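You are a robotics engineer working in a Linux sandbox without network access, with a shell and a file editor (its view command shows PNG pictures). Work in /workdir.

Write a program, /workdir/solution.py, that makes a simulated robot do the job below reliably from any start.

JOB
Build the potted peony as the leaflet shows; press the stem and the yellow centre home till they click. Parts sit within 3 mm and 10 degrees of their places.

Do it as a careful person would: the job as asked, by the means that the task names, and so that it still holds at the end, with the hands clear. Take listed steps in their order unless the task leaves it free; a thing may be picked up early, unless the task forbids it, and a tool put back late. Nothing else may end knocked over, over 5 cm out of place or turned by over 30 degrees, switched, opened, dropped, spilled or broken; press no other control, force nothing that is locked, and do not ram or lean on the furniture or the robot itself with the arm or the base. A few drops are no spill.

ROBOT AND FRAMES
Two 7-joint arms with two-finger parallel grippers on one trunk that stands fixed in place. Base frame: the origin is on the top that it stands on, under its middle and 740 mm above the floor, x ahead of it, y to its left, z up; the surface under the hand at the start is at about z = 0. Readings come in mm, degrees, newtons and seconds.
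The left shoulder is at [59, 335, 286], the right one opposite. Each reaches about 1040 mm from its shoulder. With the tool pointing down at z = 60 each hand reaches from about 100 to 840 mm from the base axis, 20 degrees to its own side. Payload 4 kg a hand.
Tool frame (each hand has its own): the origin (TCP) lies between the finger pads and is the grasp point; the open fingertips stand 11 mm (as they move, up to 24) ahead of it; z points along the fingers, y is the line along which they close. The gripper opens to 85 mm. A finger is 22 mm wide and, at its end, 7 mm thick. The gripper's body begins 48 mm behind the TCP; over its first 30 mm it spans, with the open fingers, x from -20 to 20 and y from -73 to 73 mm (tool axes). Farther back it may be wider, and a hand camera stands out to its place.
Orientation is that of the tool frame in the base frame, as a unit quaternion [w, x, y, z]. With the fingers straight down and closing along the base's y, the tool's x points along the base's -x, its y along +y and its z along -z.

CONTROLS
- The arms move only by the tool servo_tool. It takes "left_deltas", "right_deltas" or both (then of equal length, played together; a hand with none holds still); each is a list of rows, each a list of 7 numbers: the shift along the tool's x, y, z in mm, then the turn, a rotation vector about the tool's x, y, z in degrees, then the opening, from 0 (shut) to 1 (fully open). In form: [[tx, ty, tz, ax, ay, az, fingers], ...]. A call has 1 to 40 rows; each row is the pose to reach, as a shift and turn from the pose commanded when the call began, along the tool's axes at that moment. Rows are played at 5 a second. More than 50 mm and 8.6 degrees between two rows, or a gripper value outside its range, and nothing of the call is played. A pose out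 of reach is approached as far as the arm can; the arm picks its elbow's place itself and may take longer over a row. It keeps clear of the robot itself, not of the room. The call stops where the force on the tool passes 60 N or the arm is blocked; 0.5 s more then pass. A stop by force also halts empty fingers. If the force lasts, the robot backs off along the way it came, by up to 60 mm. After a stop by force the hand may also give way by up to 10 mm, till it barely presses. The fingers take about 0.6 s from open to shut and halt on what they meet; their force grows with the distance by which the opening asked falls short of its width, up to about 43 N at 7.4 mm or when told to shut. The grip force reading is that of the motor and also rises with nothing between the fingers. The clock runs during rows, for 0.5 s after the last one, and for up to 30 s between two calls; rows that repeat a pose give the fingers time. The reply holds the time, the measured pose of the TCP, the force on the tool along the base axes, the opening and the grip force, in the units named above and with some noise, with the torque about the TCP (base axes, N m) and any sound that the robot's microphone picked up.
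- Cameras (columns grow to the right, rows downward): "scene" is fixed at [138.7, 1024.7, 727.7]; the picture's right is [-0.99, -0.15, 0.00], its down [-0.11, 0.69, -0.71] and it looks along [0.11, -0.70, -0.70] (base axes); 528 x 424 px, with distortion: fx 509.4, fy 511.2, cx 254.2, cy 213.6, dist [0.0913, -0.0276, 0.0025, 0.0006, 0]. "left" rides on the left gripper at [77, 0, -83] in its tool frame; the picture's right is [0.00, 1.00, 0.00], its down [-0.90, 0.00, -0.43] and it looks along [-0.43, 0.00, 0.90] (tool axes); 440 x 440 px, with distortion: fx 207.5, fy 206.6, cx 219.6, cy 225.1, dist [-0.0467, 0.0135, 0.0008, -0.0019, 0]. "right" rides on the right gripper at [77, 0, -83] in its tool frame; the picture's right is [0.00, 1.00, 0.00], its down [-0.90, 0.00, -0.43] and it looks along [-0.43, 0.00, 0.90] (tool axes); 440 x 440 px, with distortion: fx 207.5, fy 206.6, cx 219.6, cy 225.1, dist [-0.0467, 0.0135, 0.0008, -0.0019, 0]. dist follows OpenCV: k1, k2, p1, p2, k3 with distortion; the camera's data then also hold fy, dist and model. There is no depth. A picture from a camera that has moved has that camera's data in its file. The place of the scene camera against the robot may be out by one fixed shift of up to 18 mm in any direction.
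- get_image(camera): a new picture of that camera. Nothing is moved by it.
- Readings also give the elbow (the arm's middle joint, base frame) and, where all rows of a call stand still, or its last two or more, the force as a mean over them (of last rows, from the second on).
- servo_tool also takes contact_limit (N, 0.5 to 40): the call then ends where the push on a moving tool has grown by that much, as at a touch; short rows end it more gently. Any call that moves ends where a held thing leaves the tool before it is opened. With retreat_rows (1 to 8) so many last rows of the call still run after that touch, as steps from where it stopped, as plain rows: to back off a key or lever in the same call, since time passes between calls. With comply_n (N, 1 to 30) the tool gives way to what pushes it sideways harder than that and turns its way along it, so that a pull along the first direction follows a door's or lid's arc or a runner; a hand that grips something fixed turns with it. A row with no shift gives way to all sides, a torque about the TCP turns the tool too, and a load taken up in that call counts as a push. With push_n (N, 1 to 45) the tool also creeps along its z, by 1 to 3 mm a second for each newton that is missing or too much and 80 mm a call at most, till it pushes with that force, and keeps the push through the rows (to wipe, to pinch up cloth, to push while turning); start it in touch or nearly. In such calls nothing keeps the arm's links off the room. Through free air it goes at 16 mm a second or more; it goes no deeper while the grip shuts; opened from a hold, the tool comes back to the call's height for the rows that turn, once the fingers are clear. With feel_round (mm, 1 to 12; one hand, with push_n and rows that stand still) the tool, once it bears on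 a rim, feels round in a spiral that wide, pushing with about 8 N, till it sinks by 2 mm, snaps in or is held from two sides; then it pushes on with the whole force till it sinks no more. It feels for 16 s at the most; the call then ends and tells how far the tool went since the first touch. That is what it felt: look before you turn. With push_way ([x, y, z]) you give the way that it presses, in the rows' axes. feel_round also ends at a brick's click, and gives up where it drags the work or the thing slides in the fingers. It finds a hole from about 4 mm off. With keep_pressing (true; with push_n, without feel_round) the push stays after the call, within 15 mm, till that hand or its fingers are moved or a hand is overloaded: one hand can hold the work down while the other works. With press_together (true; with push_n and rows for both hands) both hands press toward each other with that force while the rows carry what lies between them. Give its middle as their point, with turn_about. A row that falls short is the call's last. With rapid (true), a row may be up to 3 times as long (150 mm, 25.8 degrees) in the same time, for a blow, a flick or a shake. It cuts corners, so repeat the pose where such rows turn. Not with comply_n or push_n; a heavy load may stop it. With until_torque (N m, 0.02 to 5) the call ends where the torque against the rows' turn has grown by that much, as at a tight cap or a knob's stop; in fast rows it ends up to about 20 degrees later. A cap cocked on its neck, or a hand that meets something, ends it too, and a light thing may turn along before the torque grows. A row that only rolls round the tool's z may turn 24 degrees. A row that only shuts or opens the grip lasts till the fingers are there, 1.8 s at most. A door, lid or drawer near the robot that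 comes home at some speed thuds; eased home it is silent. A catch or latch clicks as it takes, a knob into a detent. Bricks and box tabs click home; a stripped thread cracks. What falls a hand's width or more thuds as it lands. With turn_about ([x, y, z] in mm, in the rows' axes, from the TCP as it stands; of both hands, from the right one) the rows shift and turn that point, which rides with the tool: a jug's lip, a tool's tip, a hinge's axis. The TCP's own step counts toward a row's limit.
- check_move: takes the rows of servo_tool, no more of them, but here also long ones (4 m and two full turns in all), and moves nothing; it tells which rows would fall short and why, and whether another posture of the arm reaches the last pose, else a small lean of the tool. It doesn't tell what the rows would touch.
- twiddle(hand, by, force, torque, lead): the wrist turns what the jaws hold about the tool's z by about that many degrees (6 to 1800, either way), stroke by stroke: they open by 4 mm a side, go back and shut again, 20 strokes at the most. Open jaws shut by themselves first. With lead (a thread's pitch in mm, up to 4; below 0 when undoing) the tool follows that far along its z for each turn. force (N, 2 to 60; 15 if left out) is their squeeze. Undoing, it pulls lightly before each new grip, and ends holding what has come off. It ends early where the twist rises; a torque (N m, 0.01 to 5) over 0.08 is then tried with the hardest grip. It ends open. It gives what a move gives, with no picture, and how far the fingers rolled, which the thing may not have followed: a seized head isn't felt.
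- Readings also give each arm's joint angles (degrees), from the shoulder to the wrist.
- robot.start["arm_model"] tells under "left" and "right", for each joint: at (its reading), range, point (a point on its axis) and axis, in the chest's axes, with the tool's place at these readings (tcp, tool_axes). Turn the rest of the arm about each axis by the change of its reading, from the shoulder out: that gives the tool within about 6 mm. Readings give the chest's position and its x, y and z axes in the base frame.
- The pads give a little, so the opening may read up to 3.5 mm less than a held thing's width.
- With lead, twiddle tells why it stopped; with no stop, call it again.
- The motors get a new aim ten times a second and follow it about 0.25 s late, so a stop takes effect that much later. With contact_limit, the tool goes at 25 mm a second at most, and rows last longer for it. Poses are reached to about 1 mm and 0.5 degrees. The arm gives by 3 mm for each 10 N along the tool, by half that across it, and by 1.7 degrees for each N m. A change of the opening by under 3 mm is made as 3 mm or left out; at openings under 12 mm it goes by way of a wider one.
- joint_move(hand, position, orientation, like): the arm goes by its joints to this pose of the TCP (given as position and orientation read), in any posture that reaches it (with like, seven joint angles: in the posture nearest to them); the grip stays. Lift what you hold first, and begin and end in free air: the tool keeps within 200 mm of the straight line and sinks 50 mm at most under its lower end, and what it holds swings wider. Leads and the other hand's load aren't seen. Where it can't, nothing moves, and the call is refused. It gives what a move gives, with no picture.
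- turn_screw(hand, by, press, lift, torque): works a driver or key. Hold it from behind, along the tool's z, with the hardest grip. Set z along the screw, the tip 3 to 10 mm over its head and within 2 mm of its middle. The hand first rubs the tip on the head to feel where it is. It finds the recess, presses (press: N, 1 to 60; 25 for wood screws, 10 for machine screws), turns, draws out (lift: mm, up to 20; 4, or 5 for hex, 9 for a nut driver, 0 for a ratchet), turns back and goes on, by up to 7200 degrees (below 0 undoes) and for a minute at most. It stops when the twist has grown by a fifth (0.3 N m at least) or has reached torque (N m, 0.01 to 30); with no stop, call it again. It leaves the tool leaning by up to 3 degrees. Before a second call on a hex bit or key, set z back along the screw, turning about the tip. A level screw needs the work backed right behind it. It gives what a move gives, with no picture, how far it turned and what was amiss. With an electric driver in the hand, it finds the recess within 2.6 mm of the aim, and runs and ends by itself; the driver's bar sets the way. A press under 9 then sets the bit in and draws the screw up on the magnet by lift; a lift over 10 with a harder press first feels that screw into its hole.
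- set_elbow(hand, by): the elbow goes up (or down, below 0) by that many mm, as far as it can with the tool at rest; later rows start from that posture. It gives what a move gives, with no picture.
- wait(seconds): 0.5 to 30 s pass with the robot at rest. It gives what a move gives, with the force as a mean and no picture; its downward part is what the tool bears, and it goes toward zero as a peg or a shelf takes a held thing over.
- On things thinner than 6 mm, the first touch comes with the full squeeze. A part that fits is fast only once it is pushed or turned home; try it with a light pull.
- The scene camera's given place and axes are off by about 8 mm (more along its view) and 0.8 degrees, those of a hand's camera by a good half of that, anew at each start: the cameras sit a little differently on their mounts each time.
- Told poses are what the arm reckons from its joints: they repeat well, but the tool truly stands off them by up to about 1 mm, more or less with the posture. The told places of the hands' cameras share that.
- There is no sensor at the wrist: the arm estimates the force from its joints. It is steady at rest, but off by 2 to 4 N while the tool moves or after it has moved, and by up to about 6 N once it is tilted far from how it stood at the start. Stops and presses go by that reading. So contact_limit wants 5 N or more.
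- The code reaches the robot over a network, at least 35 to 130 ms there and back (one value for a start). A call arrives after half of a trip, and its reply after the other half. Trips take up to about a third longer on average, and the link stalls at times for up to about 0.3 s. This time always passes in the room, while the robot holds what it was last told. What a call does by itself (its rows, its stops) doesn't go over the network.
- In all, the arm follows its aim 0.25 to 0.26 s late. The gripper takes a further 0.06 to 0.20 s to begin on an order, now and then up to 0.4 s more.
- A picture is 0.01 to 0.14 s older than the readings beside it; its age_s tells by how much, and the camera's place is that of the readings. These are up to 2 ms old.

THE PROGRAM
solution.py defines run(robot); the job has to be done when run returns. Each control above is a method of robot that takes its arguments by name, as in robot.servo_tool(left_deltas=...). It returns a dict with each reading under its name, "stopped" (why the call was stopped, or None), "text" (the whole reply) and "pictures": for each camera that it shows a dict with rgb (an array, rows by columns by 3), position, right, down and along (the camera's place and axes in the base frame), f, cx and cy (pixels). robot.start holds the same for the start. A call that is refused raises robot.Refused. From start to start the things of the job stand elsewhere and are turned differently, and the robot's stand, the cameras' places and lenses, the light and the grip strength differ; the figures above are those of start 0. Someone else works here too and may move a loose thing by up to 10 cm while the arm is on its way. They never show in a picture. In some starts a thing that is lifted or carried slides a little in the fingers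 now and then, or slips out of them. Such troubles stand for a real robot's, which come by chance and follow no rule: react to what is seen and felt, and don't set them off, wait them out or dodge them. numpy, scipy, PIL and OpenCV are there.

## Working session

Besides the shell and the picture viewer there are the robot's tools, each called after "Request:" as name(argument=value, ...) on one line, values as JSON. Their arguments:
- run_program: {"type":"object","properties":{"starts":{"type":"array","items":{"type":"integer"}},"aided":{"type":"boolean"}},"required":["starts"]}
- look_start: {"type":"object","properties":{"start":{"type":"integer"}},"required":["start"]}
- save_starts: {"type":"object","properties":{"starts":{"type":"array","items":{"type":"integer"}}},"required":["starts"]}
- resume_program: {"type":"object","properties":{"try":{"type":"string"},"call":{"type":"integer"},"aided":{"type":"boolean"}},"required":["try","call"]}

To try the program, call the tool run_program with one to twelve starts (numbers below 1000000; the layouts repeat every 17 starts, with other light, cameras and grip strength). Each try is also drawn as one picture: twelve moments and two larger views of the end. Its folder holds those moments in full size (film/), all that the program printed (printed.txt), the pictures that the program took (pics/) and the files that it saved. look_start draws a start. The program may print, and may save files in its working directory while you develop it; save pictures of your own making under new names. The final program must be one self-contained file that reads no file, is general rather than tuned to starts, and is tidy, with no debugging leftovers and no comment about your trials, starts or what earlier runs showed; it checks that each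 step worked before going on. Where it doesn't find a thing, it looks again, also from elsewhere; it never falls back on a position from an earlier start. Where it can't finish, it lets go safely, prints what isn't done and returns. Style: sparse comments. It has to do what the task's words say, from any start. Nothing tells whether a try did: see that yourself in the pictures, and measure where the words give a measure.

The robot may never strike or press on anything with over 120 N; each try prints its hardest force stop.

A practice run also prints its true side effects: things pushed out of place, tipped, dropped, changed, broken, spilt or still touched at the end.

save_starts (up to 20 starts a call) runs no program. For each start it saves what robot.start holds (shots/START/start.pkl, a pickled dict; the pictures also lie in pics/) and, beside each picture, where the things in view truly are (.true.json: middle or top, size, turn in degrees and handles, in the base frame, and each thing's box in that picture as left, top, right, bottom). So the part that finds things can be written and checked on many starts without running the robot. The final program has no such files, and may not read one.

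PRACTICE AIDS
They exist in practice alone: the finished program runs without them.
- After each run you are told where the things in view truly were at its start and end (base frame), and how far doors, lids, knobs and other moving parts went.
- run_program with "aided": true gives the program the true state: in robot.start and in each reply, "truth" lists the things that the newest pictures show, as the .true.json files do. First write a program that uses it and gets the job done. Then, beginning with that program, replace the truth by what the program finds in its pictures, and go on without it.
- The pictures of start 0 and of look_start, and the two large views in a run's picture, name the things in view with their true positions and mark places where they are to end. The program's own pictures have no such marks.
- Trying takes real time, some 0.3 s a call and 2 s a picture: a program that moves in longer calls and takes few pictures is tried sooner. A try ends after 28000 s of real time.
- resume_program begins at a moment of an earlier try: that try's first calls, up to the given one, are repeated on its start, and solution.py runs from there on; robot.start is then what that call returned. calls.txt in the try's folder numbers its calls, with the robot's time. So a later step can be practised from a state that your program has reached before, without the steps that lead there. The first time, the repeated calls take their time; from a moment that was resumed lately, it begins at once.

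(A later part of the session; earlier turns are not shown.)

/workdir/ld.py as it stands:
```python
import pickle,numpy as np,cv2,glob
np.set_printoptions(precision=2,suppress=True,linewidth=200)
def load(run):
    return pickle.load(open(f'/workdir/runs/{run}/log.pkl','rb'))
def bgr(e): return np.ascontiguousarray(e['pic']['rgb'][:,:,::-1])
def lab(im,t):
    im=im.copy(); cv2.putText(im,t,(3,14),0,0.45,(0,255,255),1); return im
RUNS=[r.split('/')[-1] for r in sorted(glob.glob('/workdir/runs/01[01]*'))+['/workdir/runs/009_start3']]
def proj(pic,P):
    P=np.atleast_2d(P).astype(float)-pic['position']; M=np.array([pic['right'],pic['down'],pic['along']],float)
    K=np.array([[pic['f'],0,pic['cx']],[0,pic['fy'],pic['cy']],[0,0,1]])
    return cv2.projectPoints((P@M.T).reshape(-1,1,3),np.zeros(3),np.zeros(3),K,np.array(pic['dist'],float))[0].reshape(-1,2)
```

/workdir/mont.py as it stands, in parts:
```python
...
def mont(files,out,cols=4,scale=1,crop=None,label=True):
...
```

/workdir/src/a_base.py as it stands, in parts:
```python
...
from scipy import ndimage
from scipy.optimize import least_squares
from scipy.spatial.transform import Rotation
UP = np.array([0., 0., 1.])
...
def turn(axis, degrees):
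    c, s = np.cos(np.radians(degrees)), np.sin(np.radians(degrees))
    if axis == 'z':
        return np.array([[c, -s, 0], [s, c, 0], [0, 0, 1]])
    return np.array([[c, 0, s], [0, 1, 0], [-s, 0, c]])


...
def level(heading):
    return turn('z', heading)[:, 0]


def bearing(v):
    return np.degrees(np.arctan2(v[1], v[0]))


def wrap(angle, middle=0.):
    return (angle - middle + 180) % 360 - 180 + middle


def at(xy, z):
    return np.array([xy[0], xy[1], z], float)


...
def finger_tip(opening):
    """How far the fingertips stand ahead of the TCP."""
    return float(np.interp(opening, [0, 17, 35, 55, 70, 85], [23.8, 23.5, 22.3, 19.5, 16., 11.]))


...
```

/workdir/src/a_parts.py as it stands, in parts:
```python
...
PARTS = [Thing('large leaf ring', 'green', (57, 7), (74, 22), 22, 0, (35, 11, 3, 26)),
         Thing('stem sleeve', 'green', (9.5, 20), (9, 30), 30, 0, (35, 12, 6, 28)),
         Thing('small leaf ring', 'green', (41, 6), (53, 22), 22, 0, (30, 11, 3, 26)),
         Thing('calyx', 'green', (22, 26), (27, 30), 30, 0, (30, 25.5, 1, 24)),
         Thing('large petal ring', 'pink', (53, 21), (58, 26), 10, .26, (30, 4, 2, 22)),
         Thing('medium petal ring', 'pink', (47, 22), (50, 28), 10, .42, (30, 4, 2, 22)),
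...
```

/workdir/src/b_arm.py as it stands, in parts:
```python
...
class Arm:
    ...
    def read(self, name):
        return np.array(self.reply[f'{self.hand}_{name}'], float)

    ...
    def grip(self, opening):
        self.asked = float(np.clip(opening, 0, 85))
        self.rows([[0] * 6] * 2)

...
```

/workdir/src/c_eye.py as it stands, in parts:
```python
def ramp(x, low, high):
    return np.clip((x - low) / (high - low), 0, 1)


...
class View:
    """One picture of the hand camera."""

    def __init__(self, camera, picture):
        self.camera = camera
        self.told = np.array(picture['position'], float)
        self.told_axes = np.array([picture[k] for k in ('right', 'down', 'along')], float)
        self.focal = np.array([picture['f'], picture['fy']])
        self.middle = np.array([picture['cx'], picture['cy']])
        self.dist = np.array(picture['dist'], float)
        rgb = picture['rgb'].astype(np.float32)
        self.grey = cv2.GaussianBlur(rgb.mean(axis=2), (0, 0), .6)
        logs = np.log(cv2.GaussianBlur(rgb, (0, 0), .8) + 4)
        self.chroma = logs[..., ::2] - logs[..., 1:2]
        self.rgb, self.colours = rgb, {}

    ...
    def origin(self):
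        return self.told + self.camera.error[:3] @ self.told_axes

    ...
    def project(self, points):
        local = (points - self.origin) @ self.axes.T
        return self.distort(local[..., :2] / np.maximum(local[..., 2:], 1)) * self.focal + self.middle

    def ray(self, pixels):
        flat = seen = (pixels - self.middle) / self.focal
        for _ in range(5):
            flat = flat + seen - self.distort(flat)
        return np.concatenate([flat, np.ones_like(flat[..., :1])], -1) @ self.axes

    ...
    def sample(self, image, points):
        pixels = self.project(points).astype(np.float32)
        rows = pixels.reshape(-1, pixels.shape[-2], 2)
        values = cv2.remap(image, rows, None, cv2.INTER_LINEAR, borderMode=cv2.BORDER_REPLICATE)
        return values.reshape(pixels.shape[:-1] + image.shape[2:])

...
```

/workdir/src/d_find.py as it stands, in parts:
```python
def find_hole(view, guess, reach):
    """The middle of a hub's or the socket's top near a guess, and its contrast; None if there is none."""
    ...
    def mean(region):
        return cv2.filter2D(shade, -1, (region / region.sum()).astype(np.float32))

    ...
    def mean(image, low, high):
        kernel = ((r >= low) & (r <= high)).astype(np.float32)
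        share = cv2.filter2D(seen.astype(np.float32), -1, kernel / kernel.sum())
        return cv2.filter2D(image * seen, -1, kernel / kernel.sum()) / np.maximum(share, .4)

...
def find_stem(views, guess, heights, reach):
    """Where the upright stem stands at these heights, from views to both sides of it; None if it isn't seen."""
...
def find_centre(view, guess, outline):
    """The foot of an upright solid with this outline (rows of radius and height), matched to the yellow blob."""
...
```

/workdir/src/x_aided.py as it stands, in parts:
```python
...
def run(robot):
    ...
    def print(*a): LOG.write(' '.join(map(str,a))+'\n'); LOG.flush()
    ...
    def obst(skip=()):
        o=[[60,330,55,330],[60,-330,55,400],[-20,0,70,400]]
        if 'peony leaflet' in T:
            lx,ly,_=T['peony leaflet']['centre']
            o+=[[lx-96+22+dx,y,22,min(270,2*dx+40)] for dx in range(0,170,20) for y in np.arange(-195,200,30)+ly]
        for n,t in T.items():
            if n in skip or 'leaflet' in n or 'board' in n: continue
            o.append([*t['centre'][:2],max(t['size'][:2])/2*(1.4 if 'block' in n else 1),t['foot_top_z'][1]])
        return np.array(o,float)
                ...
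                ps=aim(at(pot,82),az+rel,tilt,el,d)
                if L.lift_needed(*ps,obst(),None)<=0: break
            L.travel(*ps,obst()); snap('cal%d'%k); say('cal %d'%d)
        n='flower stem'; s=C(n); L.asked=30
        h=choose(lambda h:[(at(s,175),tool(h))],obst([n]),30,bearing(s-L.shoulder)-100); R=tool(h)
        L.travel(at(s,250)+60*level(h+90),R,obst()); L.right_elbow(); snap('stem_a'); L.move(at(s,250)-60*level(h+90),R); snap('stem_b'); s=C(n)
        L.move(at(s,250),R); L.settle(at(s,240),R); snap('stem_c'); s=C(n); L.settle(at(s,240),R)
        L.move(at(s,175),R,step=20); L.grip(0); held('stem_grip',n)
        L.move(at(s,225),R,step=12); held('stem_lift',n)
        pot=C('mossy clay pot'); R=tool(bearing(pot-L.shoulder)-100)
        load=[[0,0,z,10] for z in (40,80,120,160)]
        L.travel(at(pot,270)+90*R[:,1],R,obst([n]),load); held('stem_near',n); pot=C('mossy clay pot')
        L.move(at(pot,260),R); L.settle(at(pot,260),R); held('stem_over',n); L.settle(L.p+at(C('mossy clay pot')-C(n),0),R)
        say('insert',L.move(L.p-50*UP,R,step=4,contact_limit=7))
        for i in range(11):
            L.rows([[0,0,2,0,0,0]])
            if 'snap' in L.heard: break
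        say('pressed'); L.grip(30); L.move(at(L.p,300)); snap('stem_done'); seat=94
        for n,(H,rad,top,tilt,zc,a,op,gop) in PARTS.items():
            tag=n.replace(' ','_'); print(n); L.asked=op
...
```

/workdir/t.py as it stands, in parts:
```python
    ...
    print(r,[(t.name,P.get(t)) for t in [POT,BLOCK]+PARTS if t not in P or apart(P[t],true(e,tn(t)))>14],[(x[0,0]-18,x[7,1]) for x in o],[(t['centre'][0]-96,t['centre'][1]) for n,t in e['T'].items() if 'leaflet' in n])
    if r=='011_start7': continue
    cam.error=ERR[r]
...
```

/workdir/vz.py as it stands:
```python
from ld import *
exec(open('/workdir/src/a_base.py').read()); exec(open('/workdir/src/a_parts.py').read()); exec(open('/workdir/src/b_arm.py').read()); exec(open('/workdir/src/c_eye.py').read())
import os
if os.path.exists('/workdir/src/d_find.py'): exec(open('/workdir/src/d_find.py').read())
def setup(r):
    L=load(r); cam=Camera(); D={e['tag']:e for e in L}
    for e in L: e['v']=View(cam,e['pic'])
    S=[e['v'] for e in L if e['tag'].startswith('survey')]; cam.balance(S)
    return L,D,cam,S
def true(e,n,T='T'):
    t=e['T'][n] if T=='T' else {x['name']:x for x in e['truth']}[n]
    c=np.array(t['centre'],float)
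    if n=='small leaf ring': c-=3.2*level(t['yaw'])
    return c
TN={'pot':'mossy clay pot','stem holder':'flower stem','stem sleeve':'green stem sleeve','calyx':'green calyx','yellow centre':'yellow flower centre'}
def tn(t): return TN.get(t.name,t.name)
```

```bash
cd /workdir && cat >> src/d_find.py <<'E'


def surface(view, thing, foot, pixels):
    """For each pixel, the point of its ray that comes nearest to the upright part, and how near."""
    radius, z = thing.rim
    line = np.linspace(0, 1, 30)[:, None]
    if thing.redness:
        sheet = np.c_[9 + line * (thing.size[0] - 9), 2 + line ** 2 * (thing.size[1] - 3)]
    else:
        sheet = np.c_[line * thing.size[0], np.full(30, z)]
    hub = np.c_[np.full(30, 0 if thing.hub else 2), line * (thing.hub or thing.size[1])]
    depths = np.linalg.norm(foot - view.origin) + np.arange(-90, 80, 1.5)
    rays = view.ray(pixels)
    points = view.origin + depths[:, None] * (rays / np.linalg.norm(rays, axis=1, keepdims=True))[:, None]
    flat = np.stack([np.hypot(*(points - foot)[..., :2].T).T, (points - foot)[..., 2]], -1)
    gaps = np.minimum(cKDTree(sheet).query(flat)[0] + .5, np.maximum(cKDTree(hub).query(flat)[0] - 9.5, 0) + 1
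                      + cKDTree(hub).query(flat)[0] / 100)
    return points[np.arange(len(points)), gaps.argmin(axis=1)], gaps.min(axis=1)


class Hold:
    """How a part sits in the fingers, followed by its outline from the picture taken at the grip."""

    def __init__(self, view, arm, thing, foot):
        self.thing = thing
        p, R = arm.p, arm.R
        self.foot, self.axis = R.T @ (foot - p), R.T @ UP
        self.start, self.upright = self.foot, self.axis
        self.middle = self.foot + self.axis * thing.grasp[1]
        hidden = np.zeros(view.grey.shape, np.uint8)
        for side in (-1, 1):
            for wide, tip in ((9, finger_tip(arm.opening) + 1), (24, 3)):
                corners = np.array([[x, side * (arm.opening / 2 + y), z] for x in (-12, 12) for y in (-1, wide) for z in (-30, tip)])
                cv2.fillConvexPoly(hidden, cv2.convexHull(view.project(corners @ R.T + p).round().astype(np.int32)), 1)
        self.clear = 1 - hidden.astype(np.float32)
        colour = cv2.GaussianBlur(view.colour(thing.colour), (0, 0), .8)
        slope = np.stack(np.gradient(colour)[::-1], -1)
        steep = np.linalg.norm(slope, axis=-1)
        rows, columns = np.nonzero((np.abs(colour - .5) < .7 * steep) & (steep > .09) & (ndimage.minimum_filter(self.clear, 5) > 0))
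        inward = slope[rows, columns] / steep[rows, columns, None]
        pixels = np.c_[columns, rows] + inward * ((.5 - colour) / (steep + 1e-6))[rows, columns, None]
        points, gaps = surface(view, thing, foot, pixels)
        self.points, self.inward = (points[gaps < 4] - p) @ R, inward[gaps < 4]
        self.hidden = hidden

    def moved(self, points, slide):
        """Slide: shift in the tool's axes, swing between the pads and spin round the hub."""
        swing = turn('y', slide[3]) @ Rotation.from_rotvec(self.upright * slide[4], degrees=True).as_matrix()
        return (points - self.middle) @ swing.T + self.middle + slide[:3]

    def follow(self, views_and_poses):
        """Updates foot and axis; returns how well the outline fits."""
        def misfit(slide, images, gap):
            total = 0.
            for image, (view, p, R) in zip(images, views_and_poses):
                pixels = view.project(self.moved(self.points, slide) @ R.T + p)
                inside, outside, clear = (ndimage.map_coordinates(i, (pixels + d * self.inward).T[::-1], order=1)
                                          for i, d in ((image, gap), (image, -gap), (self.clear, 0)))
                total += np.mean((inside - outside) * clear) / len(images)
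            return np.sum((slide / [50, 20, 50, 80, 120]) ** 2) - total

        slide = np.zeros(5)
        for blur in (5, 2.5, 1):
            images = [cv2.GaussianBlur(v.colour(self.thing.colour), (0, 0), blur) for v, _, _ in views_and_poses]
            tries = [minimize(misfit, s, (images, blur * 1.2), method='Powell', options={'xtol': .05, 'ftol': 1e-3, 'direc': np.eye(5) * blur / 2})
                     for s in (slide, np.zeros(5))]
            best = min(tries, key=lambda r: r.fun)
            slide = best.x
        self.foot = self.moved(self.start, slide)
        self.axis = turn('y', slide[3]) @ self.upright
        self.slide = slide
        return -best.fun
E
sed -i 's/^from scipy.optimize import least_squares/from scipy.optimize import least_squares, minimize\nfrom scipy.spatial import cKDTree/' src/a_base.py
cat > t_hold.py <<'E'
from vz import *; from mont import mont
import types,sys,time
ERR=pickle.load(open('err.pkl','rb')); res={}; ims=[]
OUT=[(10,0),(10,16),(12,21),(9,25),(4,26.5)]
for r in RUNS:
    if r=='011_start7': continue
    L,D,cam,S=setup(r); cam.error=ERR[r]
    for th in PARTS:
        n=tn(th); t=n.replace(' ','_')
        if t+'_over' not in D: continue
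        g=D[t+'_grip']; c=true(D[t+'_hover'],n); v=D[t+'_hover']['v']
        c=find_hole(D[t+'_far']['v'],at(c,th.hub),10)[0] if th.hub else find_centre(v,c,OUT)
        arm=types.SimpleNamespace(p=g['p'],R=g['R'],opening=g['op'])
        h=Hold(g['v'],arm,th,at(c,0))
        def st(e):
            x={x['name']:x for x in e['truth']}.get(n)
            if x is None: return None
            return e['R'].T@(np.array([*x['centre'][:2],np.mean(x['foot_top_z'])])-e['p']),x['tilt'],wrap(x['yaw']-bearing(e['R'][:,1]))
        t0=time.time(); q=h.follow([(D[t+k]['v'],D[t+k]['p'],D[t+k]['R']) for k in ('_b','_over')]); t0=time.time()-t0
        a,b=st(g),st(D[t+'_over']); d=h.foot-h.start; u=np.cross([0,1,0],h.upright)
        if a is None or b is None: continue
        mid=h.moved(a[0],h.slide)-a[0]; tr=b[0]-a[0]
        if np.linalg.norm(tr)>2 or b[1]>3 or np.linalg.norm(d)>1.3 or abs(h.slide[3])>2.5 or q<.25:
            print(r[4:],t[:12],'q%.2f'%q,len(h.points),'est',h.slide.round(1),'mid',mid.round(1),'true',tr.round(1),'tilt',a[1],b[1],'spin %d'%wrap(b[2]-a[2]),'err %.1f'%((mid-tr)@u))
        else: res.setdefault(t,[]).append([d@u,d[1],d@h.upright,h.slide[3],q,t0])
        if r=='011_start14':
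            im=cv2.resize(bgr(g),None,fx=2,fy=2); im[cv2.resize(h.hidden,None,fx=2,fy=2)>0]+=40
            for px in g['v'].project(h.points@g['R'].T+g['p']): im[int(px[1]*2+.5),int(px[0]*2+.5)]=(0,255,255)
            ims.append(im[280:600,140:740])
for t,v in res.items(): v=np.array(v); print(t.ljust(26),v.mean(0),v.std(0)[:4],'minq %.2f'%v[:,4].min(),len(v))
mont(ims,'v/m.png',3)
E
time python3 -W ignore t_hold.py
```

```text
start0 large_leaf_r q0.55 763 est [-1.2  0.2  0.8  0.1  0. ] mid [-1.2  0.2  0.8] true [-0.2 -0.   0.1] tilt 0 0 spin 0 err 1.2
start0 green_stem_s q0.54 67 est [ 4.3  0.9 -8.7  9.1 -3.1] mid [ 3.9  0.9 -8.3] true [-0.1 -0.3 -0.5] tilt 0 0 spin 0 err -7.7
start0 small_leaf_r q0.46 547 est [-1.4  0.7  0.9  0.1 -0.5] mid [-1.4  0.7  0.9] true [ 0.6  1.  -0.4] tilt 0 0 spin 0 err 2.3
start0 green_calyx q0.65 204 est [-0.8  0.1  1.   0.3  0.1] mid [-0.7  0.1  1. ] true [ 0.1  0.2 -0.2] tilt 4 5 spin 0 err 1.3
start0 large_petal_ q0.38 643 est [ 0.1 -0.3  0.1  1.9 -1.9] mid [-0.3 -0.2  0.3] true [-0.4 -0.  -0.2] tilt 1 4 spin -1 err 0.2
start0 small_petal_ q0.55 295 est [ 1.  -0.2 -1.8  0.6  1.1] mid [ 0.9 -0.2 -1.7] true [ 0.8 -0.1 -0.5] tilt 0 0 spin 0 err -0.7
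start0 tiny_petal_r q0.54 236 est [-1.4 -0.5  1.2 -0.2  0.1] mid [-1.4 -0.5  1.2] true [ 0.5  0.1 -0.5] tilt 0 0 spin 0 err 2.5
start0 yellow_flowe q0.39 150 est [ 3.2  1.1 -6.2  5.6 -0. ] mid [ 3.   1.1 -6. ] true [ 0.2 -0.6  0.8] tilt 0 1 spin 0 err -5.8
start1 large_leaf_r q0.15 628 est [ 0.9  0.8 10.  -4.6 -5.6] mid [ 0.7  0.9 10.1] true [ 1.7 -1.2 -0.9] tilt 0 8 spin 17 err 7.1
start1 small_leaf_r q0.42 433 est [-1.3  0.4  2.1  1.1 -7.5] mid [-1.7  0.5  2.3] true [0.1 0.1 0.3] tilt 0 0 spin -7 err 2.5
start1 large_petal_ q0.25 659 est [-1.   0.2  2.4 -1.8 11.1] mid [-1.5 -0.1  2.7] true [-0.2  0.2  0.5] tilt 0 2 spin 11 err 2.2
start1 tiny_petal_r q0.47 289 est [-1.7 -0.3  2.8  0.2  0.1] mid [-1.7 -0.3  2.8] true [-0. -0.  0.] tilt 0 1 spin 0 err 2.8
start2 large_leaf_r q0.42 701 est [-1.7 -0.6  1.2  0.1 -0.3] mid [-1.7 -0.6  1.2] true [-0.9 -0.3 -0.1] tilt 0 0 spin 0 err 1.4
start2 green_stem_s q0.62 66 est [-0.9 -1.5  1.3 -4.   4. ] mid [-0.8 -1.4  1.2] true [ 0.1 -0.  -0.2] tilt 0 5 spin 4 err 1.6
start2 small_leaf_r q0.47 412 est [-1.2 -0.4  0.9  0.3 -0.2] mid [-1.2 -0.4  0.9] true [-0.7 -0.   0.5] tilt 0 0 spin 0 err 0.7
start2 green_calyx q0.50 243 est [-1.  -0.7  2.3 -0.1  1.4] mid [-1.  -0.7  2.3] true [-1.2  0.1  1. ] tilt 0 3 spin 3 err 0.5
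start2 large_petal_ q0.47 581 est [-0.9 -1.6 -0.8 -0.   0.9] mid [-0.9 -1.6 -0.8] true [-0.8  0.7  0.9] tilt 0 0 spin 0 err -0.8
start2 small_petal_ q0.50 218 est [-1.2 -0.1  1.2 -0.3  0.1] mid [-1.1 -0.1  1.2] true [-0.1 -0.1  0.2] tilt 0 1 spin 0 err 1.3
start2 tiny_petal_r q0.54 292 est [-2.6 -0.3  2.9 -0.1  0.4] mid [-2.6 -0.2  2.9] true [-0.  -0.1 -0.2] tilt 0 1 spin 0 err 3.8
start5 green_stem_s q0.65 69 est [ 0.  -0.7  0.5 -3.1 -1.1] mid [ 0.1 -0.7  0.4] true [-0.5 -0.   0.6] tilt 0 1 spin 0 err -0.7
start5 green_calyx q0.61 235 est [-0.9  0.1  1.3 -0.1  0.1] mid [-0.9  0.1  1.3] true [-0.2  0.1  0.3] tilt 0 1 spin 0 err 1.0
start5 large_petal_ q0.51 549 est [-0.8 -1.6  0.3 -0.1 -2.9] mid [-0.9 -1.5  0.4] true [-0.2 -0.6  0.1] tilt 0 1 spin -3 err 0.8
start5 yellow_flowe q0.60 95 est [-1.5 -0.3  1.7  0.3  2.9] mid [-1.4 -0.3  1.7] true [ 0.8 -0.6  0.2] tilt 0 0 spin 0 err 2.7
start6 green_stem_s q0.43 67 est [-0.  -0.1  1.1 -4.5 -1.2] mid [ 0.1 -0.1  0.8] true [-0.1  0.7  0. ] tilt 0 0 spin 0 err 0.2
start6 small_leaf_r q0.44 411 est [-1.5  0.9  1.6  0.1  0. ] mid [-1.5  0.9  1.6] true [ 0.4  0.7 -0.4] tilt 0 1 spin 0 err 2.6
start6 large_petal_ q0.41 583 est [ 1.  -0.6 -1.4 -0.   0.3] mid [ 1.  -0.6 -1.5] true [0.1 0.5 0.1] tilt 0 1 spin 0 err -1.6
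start6 medium_petal q0.49 403 est [ 0.9  0.6 -1.2  0.9  0.9] mid [ 0.7  0.6 -1.1] true [-0.7  0.3 -0.1] tilt 0 0 spin 0 err -1.8
start8 large_leaf_r q0.45 665 est [-1.7 -0.9  1.9 -0.  -0.9] mid [-1.7 -0.9  1.9] true [-0.3  0.5  0.5] tilt 0 1 spin 0 err 2.0
start8 green_stem_s q0.45 39 est [-2.5  0.2  2.3 -2.3  2.2] mid [-2.5  0.3  2.2] true [ 0.7 -0.3 -0.1] tilt 0 0 spin 0 err 3.9
start8 small_leaf_r q0.45 412 est [-2.5  0.6  2.1  1.4 -0.7] mid [-2.5  0.6  2.2] true [ 0.9 -0.2 -0.4] tilt 0 0 spin 0 err 4.2
start8 green_calyx q0.61 216 est [-0.7 -0.4  1.  -0.8 -0.2] mid [-0.8 -0.4  1. ] true [ 0.3  0.7 -0.2] tilt 1 0 spin 0 err 1.6
start8 large_petal_ q0.44 532 est [ 0.9 -0.1 -1.3  0.9 -0.3] mid [ 0.7 -0.1 -1.2] true [-0.7  1.3  1. ] tilt 0 1 spin 0 err -2.3
start8 medium_petal q0.44 380 est [ 1.1  0.8 -1.6  1.1 -0.3] mid [ 1.   0.8 -1.5] true [ 0.4 -0.5  0.4] tilt 0 0 spin 0 err -1.4
start8 yellow_flowe q0.61 116 est [ 0.2  0.7 -0.2 -2.1 -4. ] mid [ 0.1  0.7 -0.1] true [-0.3 -2.1  0.9] tilt 0 0 spin 0 err -0.9
start10 large_leaf_r q0.29 771 est [ 1.7 -0.9 -3.9 -4.8 -0.8] mid [ 1.7 -0.9 -3.9] true [ 2.9  0.3 -6.3] tilt 0 7 spin 0 err 2.4
start10 green_stem_s q0.64 69 est [-0.5 -0.2 -0.4 -5.8  3.3] mid [-0.2 -0.2 -0.6] true [-0.6  0.3 -0.1] tilt 0 1 spin 0 err -0.6
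start10 small_leaf_r q0.48 442 est [-2.1 -0.2  1.2  0.5 -0.1] mid [-2.1 -0.2  1.2] true [-0.3 -0.7 -0.4] tilt 0 0 spin 0 err 2.4
start10 small_petal_ q0.40 283 est [-1.6 -1.2  0.4  0.7  5.8] mid [-1.7 -1.2  0.4] true [-0.4 -0.3  0.3] tilt 0 1 spin 11 err 1.2
start10 tiny_petal_r q0.54 280 est [-3.5 -0.   3.6 -0.3  0.3] mid [-3.5 -0.   3.6] true [-0.4  0.6 -0.4] tilt 0 1 spin 0 err 4.7
start11 green_stem_s q0.48 77 est [ 1.1  0.7 -0.4  1.6 -2.5] mid [ 1.   0.6 -0.3] true [ 0.1 -0.4 -0.1] tilt 0 0 spin 0 err -0.8
start11 small_leaf_r q0.45 554 est [-1.3  0.8  0.6  0.3 -0.3] mid [-1.3  0.8  0.6] true [-0.8  0.1  0.2] tilt 0 1 spin 1 err 0.6
start11 green_calyx q0.60 245 est [-0.5 -0.5  1.1 -0.1 -0.6] mid [-0.5 -0.5  1.1] true [ 0.5 -0.5 -0. ] tilt 0 0 spin -1 err 1.5
start11 medium_petal q0.46 533 est [ 0.9  1.4 -0.3  0.3 -0.1] mid [ 0.9  1.4 -0.3] true [-0.  -0.2  0.1] tilt 0 1 spin 0 err -0.9
start11 tiny_petal_r q0.50 357 est [-0.5  0.5  1.1  0.2  0.5] mid [-0.5  0.5  1.1] true [ 0.7  0.5 -0.1] tilt 0 0 spin 0 err 1.7
start12 small_leaf_r q0.51 431 est [-1.6  0.3  0.9  0.4 -0.5] mid [-1.6  0.3  0.8] true [-0.2 -0.1 -0.2] tilt 0 0 spin 0 err 1.8
start12 green_calyx q0.63 206 est [-0.7 -0.2  0.9 -0.6 -0.3] mid [-0.8 -0.2  1. ] true [0.4 0.4 0. ] tilt 1 1 spin 0 err 1.5
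start12 large_petal_ q0.38 560 est [ 0.2 -1.5  0.2 -1.5 -3.7] mid [ 0.4 -1.5  0.1] true [0.9 0.1 0. ] tilt 1 1 spin -3 err 0.5
start12 yellow_flowe q0.60 122 est [ 1.4 -0.2 -0.8  1.2 -1.6] mid [ 1.4 -0.3 -0.7] true [ 1.3 -0.4 -0.4] tilt 0 1 spin -3 err -0.2
start13 large_leaf_r q0.46 711 est [-1.2 -0.1  1.1  0.2 -0.2] mid [-1.2 -0.1  1.1] true [ 0.2 -0.7  0.4] tilt 0 0 spin 0 err 1.5
start13 small_leaf_r q0.44 476 est [-2.3 -0.3  1.4  0.4 -0.8] mid [-2.2 -0.3  1.3] true [ 0.1 -0.6  0.1] tilt 0 1 spin 0 err 2.6
start13 green_calyx q0.62 196 est [-0.3  0.2  0.4 -0.5  0.1] mid [-0.4  0.2  0.4] true [ 0.1  0.9 -0.4] tilt 4 4 spin 0 err 0.8
start13 tiny_petal_r q0.51 291 est [-3.   0.3  2.2 -0.1 -0.1] mid [-3.   0.3  2.2] true [ 0.3 -0.3 -0.3] tilt 0 1 spin 0 err 4.2
start14 large_leaf_r q0.34 862 est [ 2.6 -0.6 -3.6  0.1 -5.4] mid [ 2.6 -0.7 -3.6] true [ 3.7 -0.5 -4.7] tilt 0 1 spin -5 err 1.5
start14 green_calyx q0.45 287 est [ 1.1 -0.1 -1.6 -0.6 -0.3] mid [ 1.1 -0.1 -1.5] true [-0.5  0.4 -0.2] tilt 0 0 spin 0 err -2.0
start15 large_leaf_r q0.47 771 est [-0.6  0.   1.3  0.3  0. ] mid [-0.6  0.   1.3] true [ 0.6  0.3 -0. ] tilt 0 0 spin 0 err 1.7
start15 tiny_petal_r q0.51 301 est [-1.6  1.1  2.1 -0.3 -0.8] mid [-1.6  1.1  2.1] true [-0.5 -0.2 -0.1] tilt 0 0 spin 0 err 2.1
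start16 green_calyx q0.57 197 est [-0.7 -1.   1.1  0.1  0. ] mid [-0.7 -1.   1.1] true [ 0.2 -0.2 -0.2] tilt 0 0 spin 0 err 1.4
start16 large_petal_ q0.51 522 est [ 1.2 -1.  -1.6  0.4 -2.2] mid [ 1.  -1.  -1.5] true [ 0.3 -0.  -0.4] tilt 0 0 spin -3 err -1.2
start16 medium_petal q0.43 421 est [ 0.9 -0.1 -1.3  1.4  4.3] mid [ 0.8 -0.1 -1.2] true [ 0.4 -0.9  0.3] tilt 0 1 spin 4 err -1.0
start16 small_petal_ q0.48 260 est [-0.1 -1.7 -0.6  0.6 -1.5] mid [-0.2 -1.7 -0.5] true [-0.  -0.   0.3] tilt 1 1 spin -3 err -0.2
start16 tiny_petal_r q0.30 277 est [-2.1 -1.8  0.8  1.9 -3.5] mid [-2.1 -1.8  0.8] true [ 0.   1.2 -0.9] tilt 0 9 spin -4 err 2.7
start4 large_leaf_r q0.42 627 est [-1.4  0.1  0.3  0.4  0.2] mid [-1.4  0.1  0.3] true [ 0.1  0.2 -0. ] tilt 0 0 spin 0 err 1.3
start4 green_stem_s q0.55 68 est [ 0.7  0.2 -0.7  3.1 -0.4] mid [ 0.6  0.1 -0.5] true [ 0.8  0.1 -1. ] tilt 0 0 spin 0 err 0.4
start4 small_leaf_r q0.46 406 est [-2.4  0.2  1.7  1.2 -0.9] mid [-2.3  0.2  1.6] true [-0.1  0.6 -0.2] tilt 0 1 spin 0 err 2.8
start4 green_calyx q0.55 217 est [-0.6 -0.9  1.5 -0.4 -0.4] mid [-0.7 -0.9  1.5] true [ 0.2 -0.2 -0.1] tilt 0 0 spin 0 err 1.6
start4 large_petal_ q0.48 512 est [ 0.4  0.3 -1.5 -0.1 -0.1] mid [ 0.4  0.3 -1.5] true [-0.1  0.2 -0.3] tilt 0 1 spin 0 err -1.0
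start4 small_petal_ q0.55 223 est [ 0.1  0.3 -1.3  0.2 -0.7] mid [ 0.1  0.3 -1.2] true [-0.1  0.2 -0.4] tilt 0 0 spin 0 err -0.6
start4 tiny_petal_r q0.52 263 est [-1.2 -0.1  1.8  1.2 -0.1] mid [-1.3 -0.1  1.8] true [ 0.1  1.1 -0.1] tilt 0 0 spin 0 err 2.2
start4 yellow_flowe q0.60 108 est [ 1.5 -0.6 -3.  -1.   1.1] mid [ 1.5 -0.6 -3. ] true [ 0.2 -0.3  0.5] tilt 0 0 spin 0 err -2.9
start9 green_stem_s q0.50 64 est [ 3.   0.5 -8.1 11.3 -6. ] mid [ 2.6  0.4 -7.6] true [ 0.4 -0.1  0.2] tilt 0 0 spin -15 err -6.3
start9 small_leaf_r q0.50 469 est [-1.5  0.2  1.2  0.1 -0.4] mid [-1.4  0.2  1.2] true [-0.7  0.   0.2] tilt 0 1 spin 0 err 1.2
start9 green_calyx q0.59 230 est [-0.7  0.4  1.5 -0.7 -0.6] mid [-0.8  0.4  1.6] true [-0.2  1.3  0.4] tilt 0 1 spin 0 err 1.1
start9 medium_petal q0.49 424 est [-1.5  1.   0.6 -0.1  2.6] mid [-1.4  1.   0.6] true [-0.1  0.7  0.2] tilt 1 1 spin 4 err 1.4
start9 small_petal_ q0.46 285 est [-0.5 -0.4  1.2 -0.8 -3.7] mid [-0.4 -0.4  1.1] true [ 0.1 -0.1  0.1] tilt 0 1 spin -5 err 0.9
start9 tiny_petal_r q0.40 286 est [ 0.6 -0.8 -2.9 -0.6 -0.6] mid [ 0.7 -0.8 -3. ] true [-0.3  0.1 -2.2] tilt 0 5 spin -3 err -1.2
start9 yellow_flowe q0.54 100 est [ 2.   0.9  0.1 -0.   2.3] mid [2.  0.9 0.1] true [ 1.3 -0.1  2.1] tilt 0 0 spin 1 err -1.6
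start3 small_leaf_r q0.47 429 est [-0.6 -0.9  0.9  0.8 -7.3] mid [ 0.2 -1.2  0.5] true [ 0.9 -0.3 -0.4] tilt 0 0 spin -6 err 1.0
medium_petal_ring          [0.05 0.16 0.13 0.35 0.48 0.18] [0.53 0.53 0.33 0.38] minq 0.33 10
green_stem_sleeve          [-0.3  -0.14  0.27 -0.08  0.56  0.09] [0.44 0.46 0.28 0.89] minq 0.43 7
green_calyx                [ 0.48  0.07 -0.22 -0.1   0.61  0.14] [0.46 0.16 0.34 0.39] minq 0.58 4
small_petal_ring           [ 0.23 -0.11 -0.01 -0.05  0.5   0.14] [0.5  0.43 0.33 0.33] minq 0.45 9
yellow_flower_centre       [-0.1  -0.02 -0.16 -0.35  0.59  0.1 ] [0.62 0.62 0.45 0.97] minq 0.48 7
large_leaf_ring            [ 0.8  -0.29  0.07  0.01  0.5   0.28] [0.29 0.19 0.17 0.16] minq 0.46 7
small_leaf_ring            [ 0.74 -0.1  -0.21  0.55  0.45  0.21] [0.4  0.33 0.31 0.46] minq 0.44 4
tiny_petal_ring            [ 0.69 -0.11 -0.26  0.33  0.54  0.14] [0.3  0.4  0.32 0.61] minq 0.48 5
large_petal_ring           [-0.55  0.25  0.4   0.41  0.46  0.25] [0.49 0.41 0.31 0.11] minq 0.42 6
real	0m46.529s
user	0m45.412s
sys	0m1.108s
```

```bash
cd /workdir && python3 - <<'E'
s=open('src/d_find.py').read()
a=s.index("class Hold:")
s=s[:a]+'''def lookup(image, pixels):
    return cv2.remap(image, pixels.astype(np.float32), None, cv2.INTER_CUBIC, borderMode=cv2.BORDER_REPLICATE)


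def nearest_edges(view, pixels, inward):
    """The pixels, shifted across the outline onto the sharpest change of colour."""
    steps = np.arange(-3, 3.1, .25)
    strips = lookup(cv2.GaussianBlur(view.rgb, (0, 0), .7), pixels[:, None] + steps[:, None] * inward[:, None])
    change = np.linalg.norm(ndimage.gaussian_filter1d(strips, 1.5, axis=1, order=1), axis=2) * np.exp(-(steps / 3) ** 4)
    weight = (change / (change.max(axis=1, keepdims=True) + 1e-6)) ** 4 + 1e-9
    return pixels + inward * (weight @ steps / weight.sum(axis=1))[:, None]


class Hold:
    """How a part sits in the fingers, followed by its outline from the picture taken at the grip."""

    def __init__(self, view, thing, foot):
        self.thing, self.slide = thing, np.zeros(5)
        p, R, half = view.p, view.R, view.opening / 2
        self.start, self.upright = R.T @ (foot - p), R.T @ UP
        self.middle = self.start + self.upright * thing.grasp[1]
        self.clear = np.ones_like(view.grey)
        for side in (-1, 1):
            for wide, tip in ((9, finger_tip(2 * half) + 1), (24, 3)):
                box = np.array([[x, side * (half + y), z] for x in (-12, 12) for y in (-1, wide) for z in (-30, tip)])
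                cv2.fillConvexPoly(self.clear, cv2.convexHull(view.project(box @ R.T + p).round().astype(np.int32)), 0)
        self.clear = ndimage.minimum_filter(self.clear, 3)
        colour = cv2.GaussianBlur(view.colour(thing.colour), (0, 0), .8)
        slope = np.stack(np.gradient(colour)[::-1], -1)
        steep = np.linalg.norm(slope, axis=-1)
        rows, columns = np.nonzero((np.abs(colour - .5) < .7 * steep) & (steep > .09) & (self.clear > 0))
        inward = slope[rows, columns] / steep[rows, columns, None]
        pixels = nearest_edges(view, nearest_edges(view, np.c_[columns, rows], inward), inward)
        points, gaps = surface(view, thing, foot, pixels)
        self.points, self.inward = (points[gaps < 4] - p) @ R, inward[gaps < 4]

    def moved(self, points, slide):
        """Slide: shift in the tool's axes, swing between the pads and spin round the hub."""
        swing = turn('y', slide[3]) @ Rotation.from_rotvec(self.upright * slide[4], degrees=True).as_matrix()
        return (points - self.middle) @ swing.T + self.middle + slide[:3]

    def pixels(self, view, slide):
        return view.project(self.moved(self.points, slide) @ view.R.T + view.p)

    def contrast(self, image, pixels, gap):
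        inside, outside, clear = lookup(image, pixels + gap * self.inward * [[[1]], [[-1]], [[0]]])
        return (inside - outside) * lookup(self.clear, pixels[None])[0]

    def follow(self, views):
        """Updates the slide; returns how well the outline fits."""
        usual = np.array([2.5, 1, 2.5, 4, 7])

        def misfit(slide, blur):
            return np.sum((slide / usual) ** 2) / 250 - np.mean(
                [self.contrast(image, self.pixels(v, slide), 1.2 * blur).mean() for v, image in zip(views, images[blur])])

        images = {b: [cv2.GaussianBlur(v.colour(self.thing.colour), (0, 0), b) for v in views] for b in (1, 3)}
        tries = []
        for first in [self.slide] + [[0, 0, 0, swing, spin] for swing in (-6, 6) for spin in (-14, 0, 14)]:
            for blur in (3, 1):
                result = minimize(misfit, first, (blur,), method='Powell',
                                  options={'xtol': .1, 'ftol': .01, 'direc': np.diag(usual) / 3})
                first = result.x
            tries.append(result)
        slide = min(tries, key=lambda result: result.fun).x
        for _ in range(3):
            pixels = [self.pixels(v, slide) for v in views]
            edges = [nearest_edges(v, px, self.inward) for v, px in zip(views, pixels)]
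            trust = [ramp(self.contrast(image, px, 2.5), .2, .6) for image, px in zip(images[1], edges)]

            def misses(x):
                gaps = np.concatenate([t * (((self.pixels(v, x[:5]) - e) * self.inward).sum(axis=1) - x[5])
                                       for v, e, t in zip(views, edges, trust)])
                return np.r_[np.tanh(gaps / 1.2) * 1.2 / .4 / np.sqrt(8 * len(views)), x[:5] / usual, x[5] / .3]

            slide = least_squares(misses, np.r_[slide, 0]).x[:5]
        self.slide = slide
        return -misfit(slide, 1)

    @property
    def foot(self):
        return self.moved(self.start, self.slide)
'''
open('src/d_find.py','w').write(s)
s=open('src/c_eye.py').read()
s=s.replace("""    def __init__(self, camera, picture):
        self.camera = camera
""","""    def __init__(self, camera, picture, p, R, opening):
        self.camera, self.p, self.R, self.opening = camera, p, R, opening
""")
open('src/c_eye.py','w').write(s)
s=open('vz.py').read().replace("View(cam,e['pic'])","View(cam,e['pic'],e['p'],e['R'],e['op'])"); open('vz.py','w').write(s)
E
cat > t_hold.py <<'E'
from vz import *; from mont import mont
import types,sys,time
from multiprocessing import Pool
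ERR=pickle.load(open('err.pkl','rb'))
OUT=[(10,0),(10,16),(12,21),(9,25),(4,26.5)]
def one(r):
    out=[]
    L,D,cam,S=setup(r); cam.error=ERR[r]
    for th in PARTS:
        n=tn(th); t=n.replace(' ','_')
        if t+'_over' not in D: continue
        g=D[t+'_grip']; c=true(D[t+'_hover'],n); v=D[t+'_hover']['v']
        c=find_hole(D[t+'_far']['v'],at(c,th.hub),10)[0] if th.hub else find_centre(v,c,OUT)
        h=Hold(g['v'],th,at(c,0))
        def st(es):
            o=[]
            for e in es:
                x={x['name']:x for x in e['truth']}.get(n)
                if x is not None: o.append([*e['R'].T@(np.array([*x['centre'][:2],np.mean(x['foot_top_z'])])-e['p']),x['tilt'],wrap(x['yaw']-bearing(e['R'][:,1]),90)])
            return np.mean(o,0)
        t0=time.time(); q=h.follow([D[t+k]['v'] for k in ('_b','_over')]); t0=time.time()-t0
        a,b=st([g,D[t+'_lift']]),st([D[t+'_over'],D[t+'_b']]); u=np.cross([0,1,0],h.upright)
        mid=h.moved(a[:3],h.slide)-a[:3]; tr=(b-a)[:3]
        out.append((r,t,q,h.slide,(h.foot-h.start)@u,mid@u,tr@u,a[3],b[3],wrap(b[4]-a[4]),t0,tr))
    return out
R=sum(Pool(2).map(one,[r for r in RUNS if r!='011_start7']),[]); res={}
for r,t,q,s,f,m,tu,ta,tb,sp,t0,tr in R:
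    if abs(m-tu)>2 or np.linalg.norm(tr)>2 or tb>4 or q<.25 or abs(s[3])>4: print(r[4:],t[:12],'q%.2f'%q,s.round(1),'foot %.1f mid %.1f true %.1f tilt %d>%d spin %d'%(f,m,tu,ta,tb,sp))
    if np.linalg.norm(tr)<2 and tb<=3: res.setdefault(t,[]).append([f,s[3],q,t0])
for t,v in res.items(): v=np.array(v); print(t.ljust(22),v.mean(0),v.std(0)[:2],'minq %.2f'%v[:,2].min(),len(v))
E
time OMP_NUM_THREADS=1 python3 -W ignore t_hold.py
```

```text
start0 green_calyx q0.62 [-0.3  0.   0.3 -0.2  0.1] foot 0.6 mid 0.5 true 0.3 tilt 4>5 spin 0
start0 yellow_flowe q0.28 [ 1.2  1.1 -3.4  6.7  8. ] foot -4.0 mid -2.6 true -0.1 tilt 0>1 spin 0
start1 large_leaf_r q0.29 [-0.1 -0.5 -0.   7.6 16.5] foot -1.3 mid -0.4 true -2.3 tilt 0>8 spin 17
start1 large_petal_ q0.23 [ 0.4 -1.1  0.6 -1.6 12.4] foot 0.0 mid 0.6 true 0.5 tilt 0>2 spin 11
start2 green_stem_s q0.57 [-0.2 -1.4  0.1 -1.8 -0.9] foot 0.6 mid 0.1 true -0.0 tilt 0>5 spin 4
start8 large_petal_ q0.44 [ 1.2  0.  -1.3  1.  -0.1] foot -1.8 mid -1.5 true 1.2 tilt 0>0 spin 0
start8 yellow_flowe q0.39 [ 0.5  0.7 -0.1  1.1 -0.4] foot -0.7 mid -0.4 true 1.0 tilt 0>0 spin 0
start10 large_leaf_r q0.24 [ 2.3 -0.  -4.8 -5.5  0.1] foot -3.5 mid -4.6 true -5.8 tilt 0>7 spin 0
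start14 large_leaf_r q0.31 [ 3.2 -0.9 -4.2 -0.4 -5.8] foot -4.9 mid -5.0 true -5.2 tilt 0>1 spin -5
start16 tiny_petal_r q0.29 [-1.5 -0.2 -0.4  1.5  0.8] foot 0.9 mid 1.3 true -0.8 tilt 0>9 spin -4
start9 green_stem_s q0.45 [ 1.6  0.6 -5.6  7.6  6.6] foot -6.1 mid -4.1 true -0.3 tilt 0>0 spin -15
start9 tiny_petal_r q0.36 [ 0.2 -0.5 -2.3 -1.5 -2. ] foot -1.1 mid -1.4 true -1.0 tilt 0>5 spin -3
start9 yellow_flowe q0.36 [ 2.   1.   0.5 -0.3  4.4] foot -1.4 mid -1.5 true -0.4 tilt 0>0 spin 1
large_leaf_ring        [ 0.21 -0.1   0.52  0.59] [0.31 0.23] minq 0.39 13
green_stem_sleeve      [-0.15 -0.43  0.5   0.23] [1.69 2.38] minq 0.35 15
small_leaf_ring        [-0.06  0.09  0.53  0.41] [0.58 0.15] minq 0.45 16
medium_petal_ring      [-0.48  0.24  0.46  0.39] [0.63 0.27] minq 0.32 15
small_petal_ring       [0.05 0.21 0.39 0.33] [0.85 0.36] minq 0.31 15
tiny_petal_ring        [ 0.36 -0.03  0.45  0.3 ] [0.69 0.24] minq 0.37 13
yellow_flower_centre   [-1.17  1.1   0.37  0.28] [1.17 2.44] minq 0.28 11
green_calyx            [ 0.27 -0.19  0.57  0.3 ] [0.33 0.17] minq 0.42 13
large_petal_ring       [-0.69  0.2   0.44  0.52] [0.81 0.67] minq 0.23 14
real	0m39.018s
user	1m12.103s
sys	0m3.548s
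```

```bash
cd /workdir && python3 -c "
from vz import *; from mont import mont
ims=[]
for r in ['011_start12','011_start4','011_start16']:
    L,D,cam,S=setup(r); cam.error=pickle.load(open('err.pkl','rb'))[r]; seat=94
    for th in PARTS:
        e=D[tn(th).replace(' ','_')+'_done']; v=e['v']; seat+=th.hub
        u=v.project(at(true(e,'flower stem'),seat)).round().astype(int)
        im=cv2.copyMakeBorder(bgr(e),40,40,40,40,0)[u[1]:u[1]+80,u[0]:u[0]+80]
        ims.append(lab(cv2.resize(im,None,fx=2.4,fy=2.4,interpolation=cv2.INTER_CUBIC),'%d %d'%tuple(u)))
mont(ims,'v/m.png',9)
"
```

```text
(no output)
```

View /workdir/v/m.png

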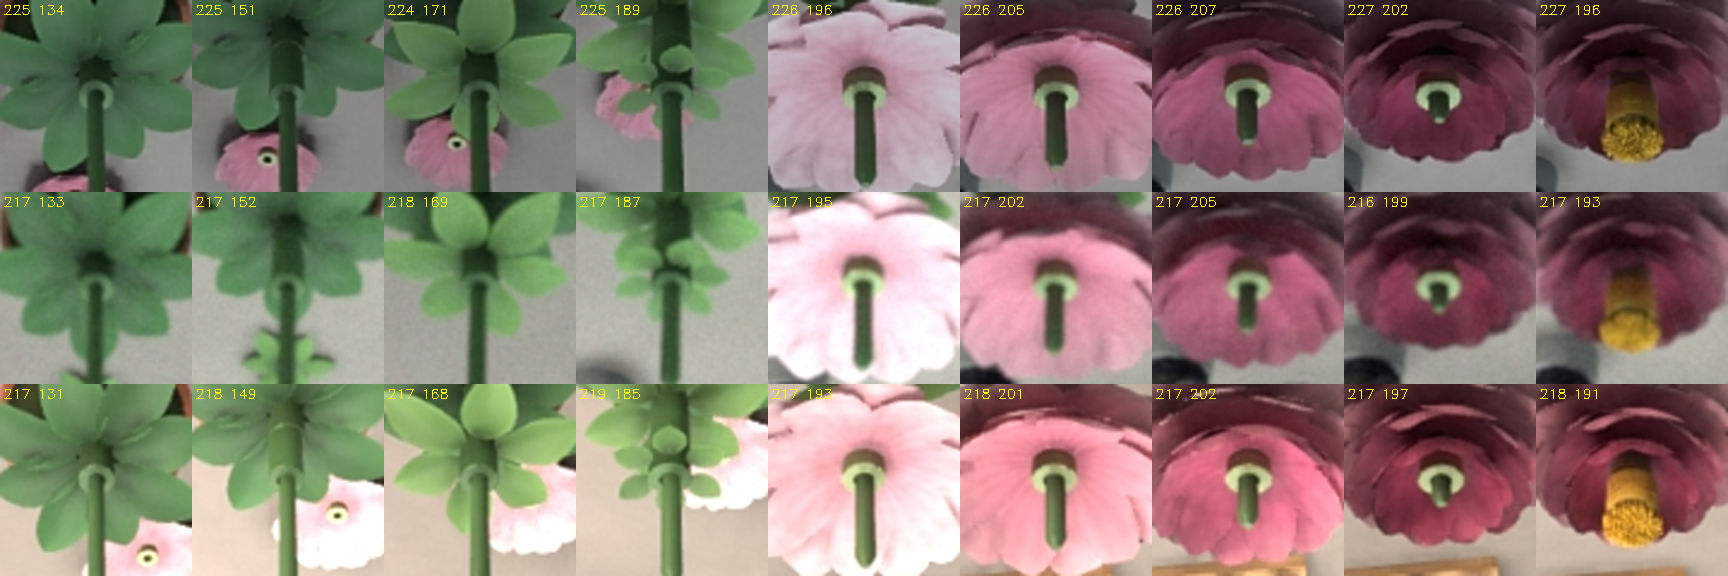

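```bash
cd /workdir && cat >> src/d_find.py <<'E'


def stack_top(view, axis, heights):
    """For each height, how clearly a hub's light top shows there over its darker side, round the stem."""
    toward = bearing(view.origin[:2] - axis)

    def shade(radius, rises, spread):
        ring = np.array([radius * level(toward + a) + rise * UP for a in np.linspace(-spread, spread, 7) for rise in rises])
        return np.log(view.sample(view.grey, at(axis, 0) + heights[:, None, None] * UP + ring) + 8).mean(axis=1)

    top = shade(6.4, [0], 100)
    return np.minimum(top - shade(8.5, [-3, -5], 45), 2 * (top - shade(4, [4, 7], 30)) + .1)


def stem_foot(view):
    """The foot of the held stem in the tool frame, from where its green ends."""
    swings = np.radians(np.arange(18, -25, -.1))
    arc = STEM_HANG * np.c_[np.sin(swings), 0 * swings, np.cos(swings)]
    sides = np.arange(-9, 9.1, .5)
    green = view.sample(view.colour('green'), (arc[:, None] + sides[:, None] * [0, 1, 0]) @ view.R.T + view.p)
    bare = np.nonzero(ndimage.uniform_filter1d(green, 5, axis=1)[:, 10:-10].max(axis=1) < .45)[0]
    if not len(bare) or bare[-1] > len(swings) - 50:
        return None
    end = green[bare[-1]:bare[-1] + 40].sum(axis=0) ** 2
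    return arc[bare[-1]] + [-3.5, end @ sides / end.sum(), 0]
E
cat >> src/a_parts.py <<'E'
CENTRE = PARTS[-1]
CENTRE_OUTLINE = [(10, 0), (10, 16), (12, 21), (9, 25), (4, 26.5)]
STEM_GRIP, STEM_HANG = 175., 169.   # height of the grip in the holder, and the length below it
COLLAR, TIP = 94., 249.5            # heights on the planted stem
E
cat > t.py <<'E'
from vz import *; from mont import mont
ERR=pickle.load(open('err.pkl','rb')); res={}; F=[]
for r in RUNS:
    if r=='011_start7': continue
    L,D,cam,S=setup(r); cam.error=ERR[r]; seat=94
    f=[stem_foot(D[k]['v']) for k in('stem_lift','stem_near')]; e=D['stem_near']; t=e['R'].T@(true(e,'flower stem')-e['p'])
    print(r,*f,t.round(1))
    for th in [None]+PARTS[:-1]:
        t='stem' if th is None else tn(th).replace(' ','_')
        if t+'_done' not in D: break
        e=D[t+'_done']; 
        if th: seat=e['T'][tn(th)]['foot_top_z'][0]+th.hub
        ax=true(e,'flower stem')[:2]
        if t+'_b' in D:
            x=find_stem([D[t+'_a']['v'],D[t+'_b']['v']],ax,np.linspace(max(seat-6,210),244,8),20)
            if x is not None: ax=x
        hs=np.arange(80,250,.5); s=stack_top(e['v'],ax,hs); near=np.abs(hs-seat)<4
        res.setdefault(t,[]).append([hs[near][s[near].argmax()]-seat,s[near].max(),s[hs>seat+6].max(),s[hs<seat-6].max() if seat>90 else 0])
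for t,v in res.items(): v=np.array(v); print(t.ljust(20),'dz',v[:,0].mean().round(1),v[:,0].std().round(1),'hit',np.sort(v[:,1])[:4],'above',np.sort(v[:,2])[-4:],'below',np.sort(v[:,3])[-3:])
E
python3 -W ignore t.py
```

```text
010_start0 [ -2.03   0.45 168.99] [ -1.44  -0.15 168.99] [ 0.5  0.2 71. ]
010_start1 [ -3.5   -0.44 169.  ] [ -2.91   0.29 169.  ] [-0.8 -0.3 70.3]
010_start2 [ -2.91  -0.97 169.  ] [ -3.79  -1.46 169.  ] [ 0.3 -0.4 71.7]
010_start5 [ -2.62  -0.21 169.  ] [ -1.14  -0.37 168.98] [-0.5  0.2 71.5]
010_start6 [  0.04  -0.55 168.96] [ -0.26   0.17 168.97] [ 1.4 -0.2 71.1]
010_start8 [ -4.97   0.61 168.99] [ -3.5    0.52 169.  ] [-0.2 -0.9 72.3]
011_start10 [ -4.68  -1.32 169.  ] [ -4.09  -0.56 169.  ] [ 0.2  0.4 71.4]
011_start11 [  0.63   1.02 168.95] [  1.22  -0.39 168.93] [ 1.   0.  71.2]
011_start12 [ -2.91   0.14 169.  ] [ -2.03  -0.39 168.99] [-0.1 -0.1 72.1]
011_start13 [ -2.91  -0.15 169.  ] [ -2.32   0.27 169.  ] [-0.   0.2 72.2]
011_start14 [ -4.09  -1.18 169.  ] [ -3.79  -0.54 169.  ] [-0.3  0.6 71.7]Traceback (most recent call last):
  File "/workdir/t.py", line 18, in <module>
    res.setdefault(t,[]).append([hs[near][s[near].argmax()]-seat,s[near].max(),s[hs>seat+6].max(),s[hs<seat-6].max() if seat>90 else 0])
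                                          ~~~~~~~~~~~~~~^^
ValueError: attempt to get argmax of an empty sequence
```

```bash
cd /workdir && sed -i 's/\[-3.5, end @ sides/[-1.2, end @ sides/' src/d_find.py && sed -i "s/    print(r,\*f,t.round(1))/    F.append(f[1]-t*[1,1,0])/; s/        ax=true(e,'flower stem')\[:2\]/        if seat<80: continue\n        ax=true(e,'flower stem')[:2]/" t.py && echo "print(np.mean(F,0),np.std(F,0))" >> t.py && python3 -W ignore t.py
```

```text
stem                 dz -0.4 2.0 hit [-0.07  0.04  0.25  0.27] above [0.4  0.46 0.48 0.51] below [0.31 0.33 0.34]
large_leaf_ring      dz -2.0 1.1 hit [0.29 0.35 0.49 0.58] above [0.38 0.44 0.44 0.5 ] below [0.3  0.51 0.85]
green_stem_sleeve    dz -0.8 1.7 hit [0.07 0.12 0.19 0.26] above [0.41 0.45 0.47 0.52] below [0.32 0.34 0.35]
small_leaf_ring      dz -1.2 1.2 hit [0.19 0.25 0.36 0.42] above [0.33 0.36 0.36 0.55] below [0.3  0.56 0.66]
green_calyx          dz 0.2 0.7 hit [0.23 0.34 0.44 0.5 ] above [0.39 0.39 0.44 0.44] below [0.46 0.46 0.49]
large_petal_ring     dz -0.3 1.2 hit [-0.44  0.49  0.62  0.65] above [0.36 0.37 0.38 0.63] below [0.56 0.57 0.72]
medium_petal_ring    dz -0.7 0.7 hit [0.7  0.74 0.75 0.75] above [0.28 0.3  0.3  0.32] below [0.7  0.71 0.79]
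small_petal_ring     dz -0.6 0.4 hit [0.89 0.9  0.92 0.94] above [0.15 0.17 0.18 0.21] below [0.73 0.76 0.78]
tiny_petal_ring      dz -0.1 0.6 hit [0.81 1.08 1.1  1.12] above [-0.18 -0.16 -0.14 -0.02] below [0.83 0.97 1.12]
[  0.17  -0.19 168.99] [1.18 0.81 0.02]
```

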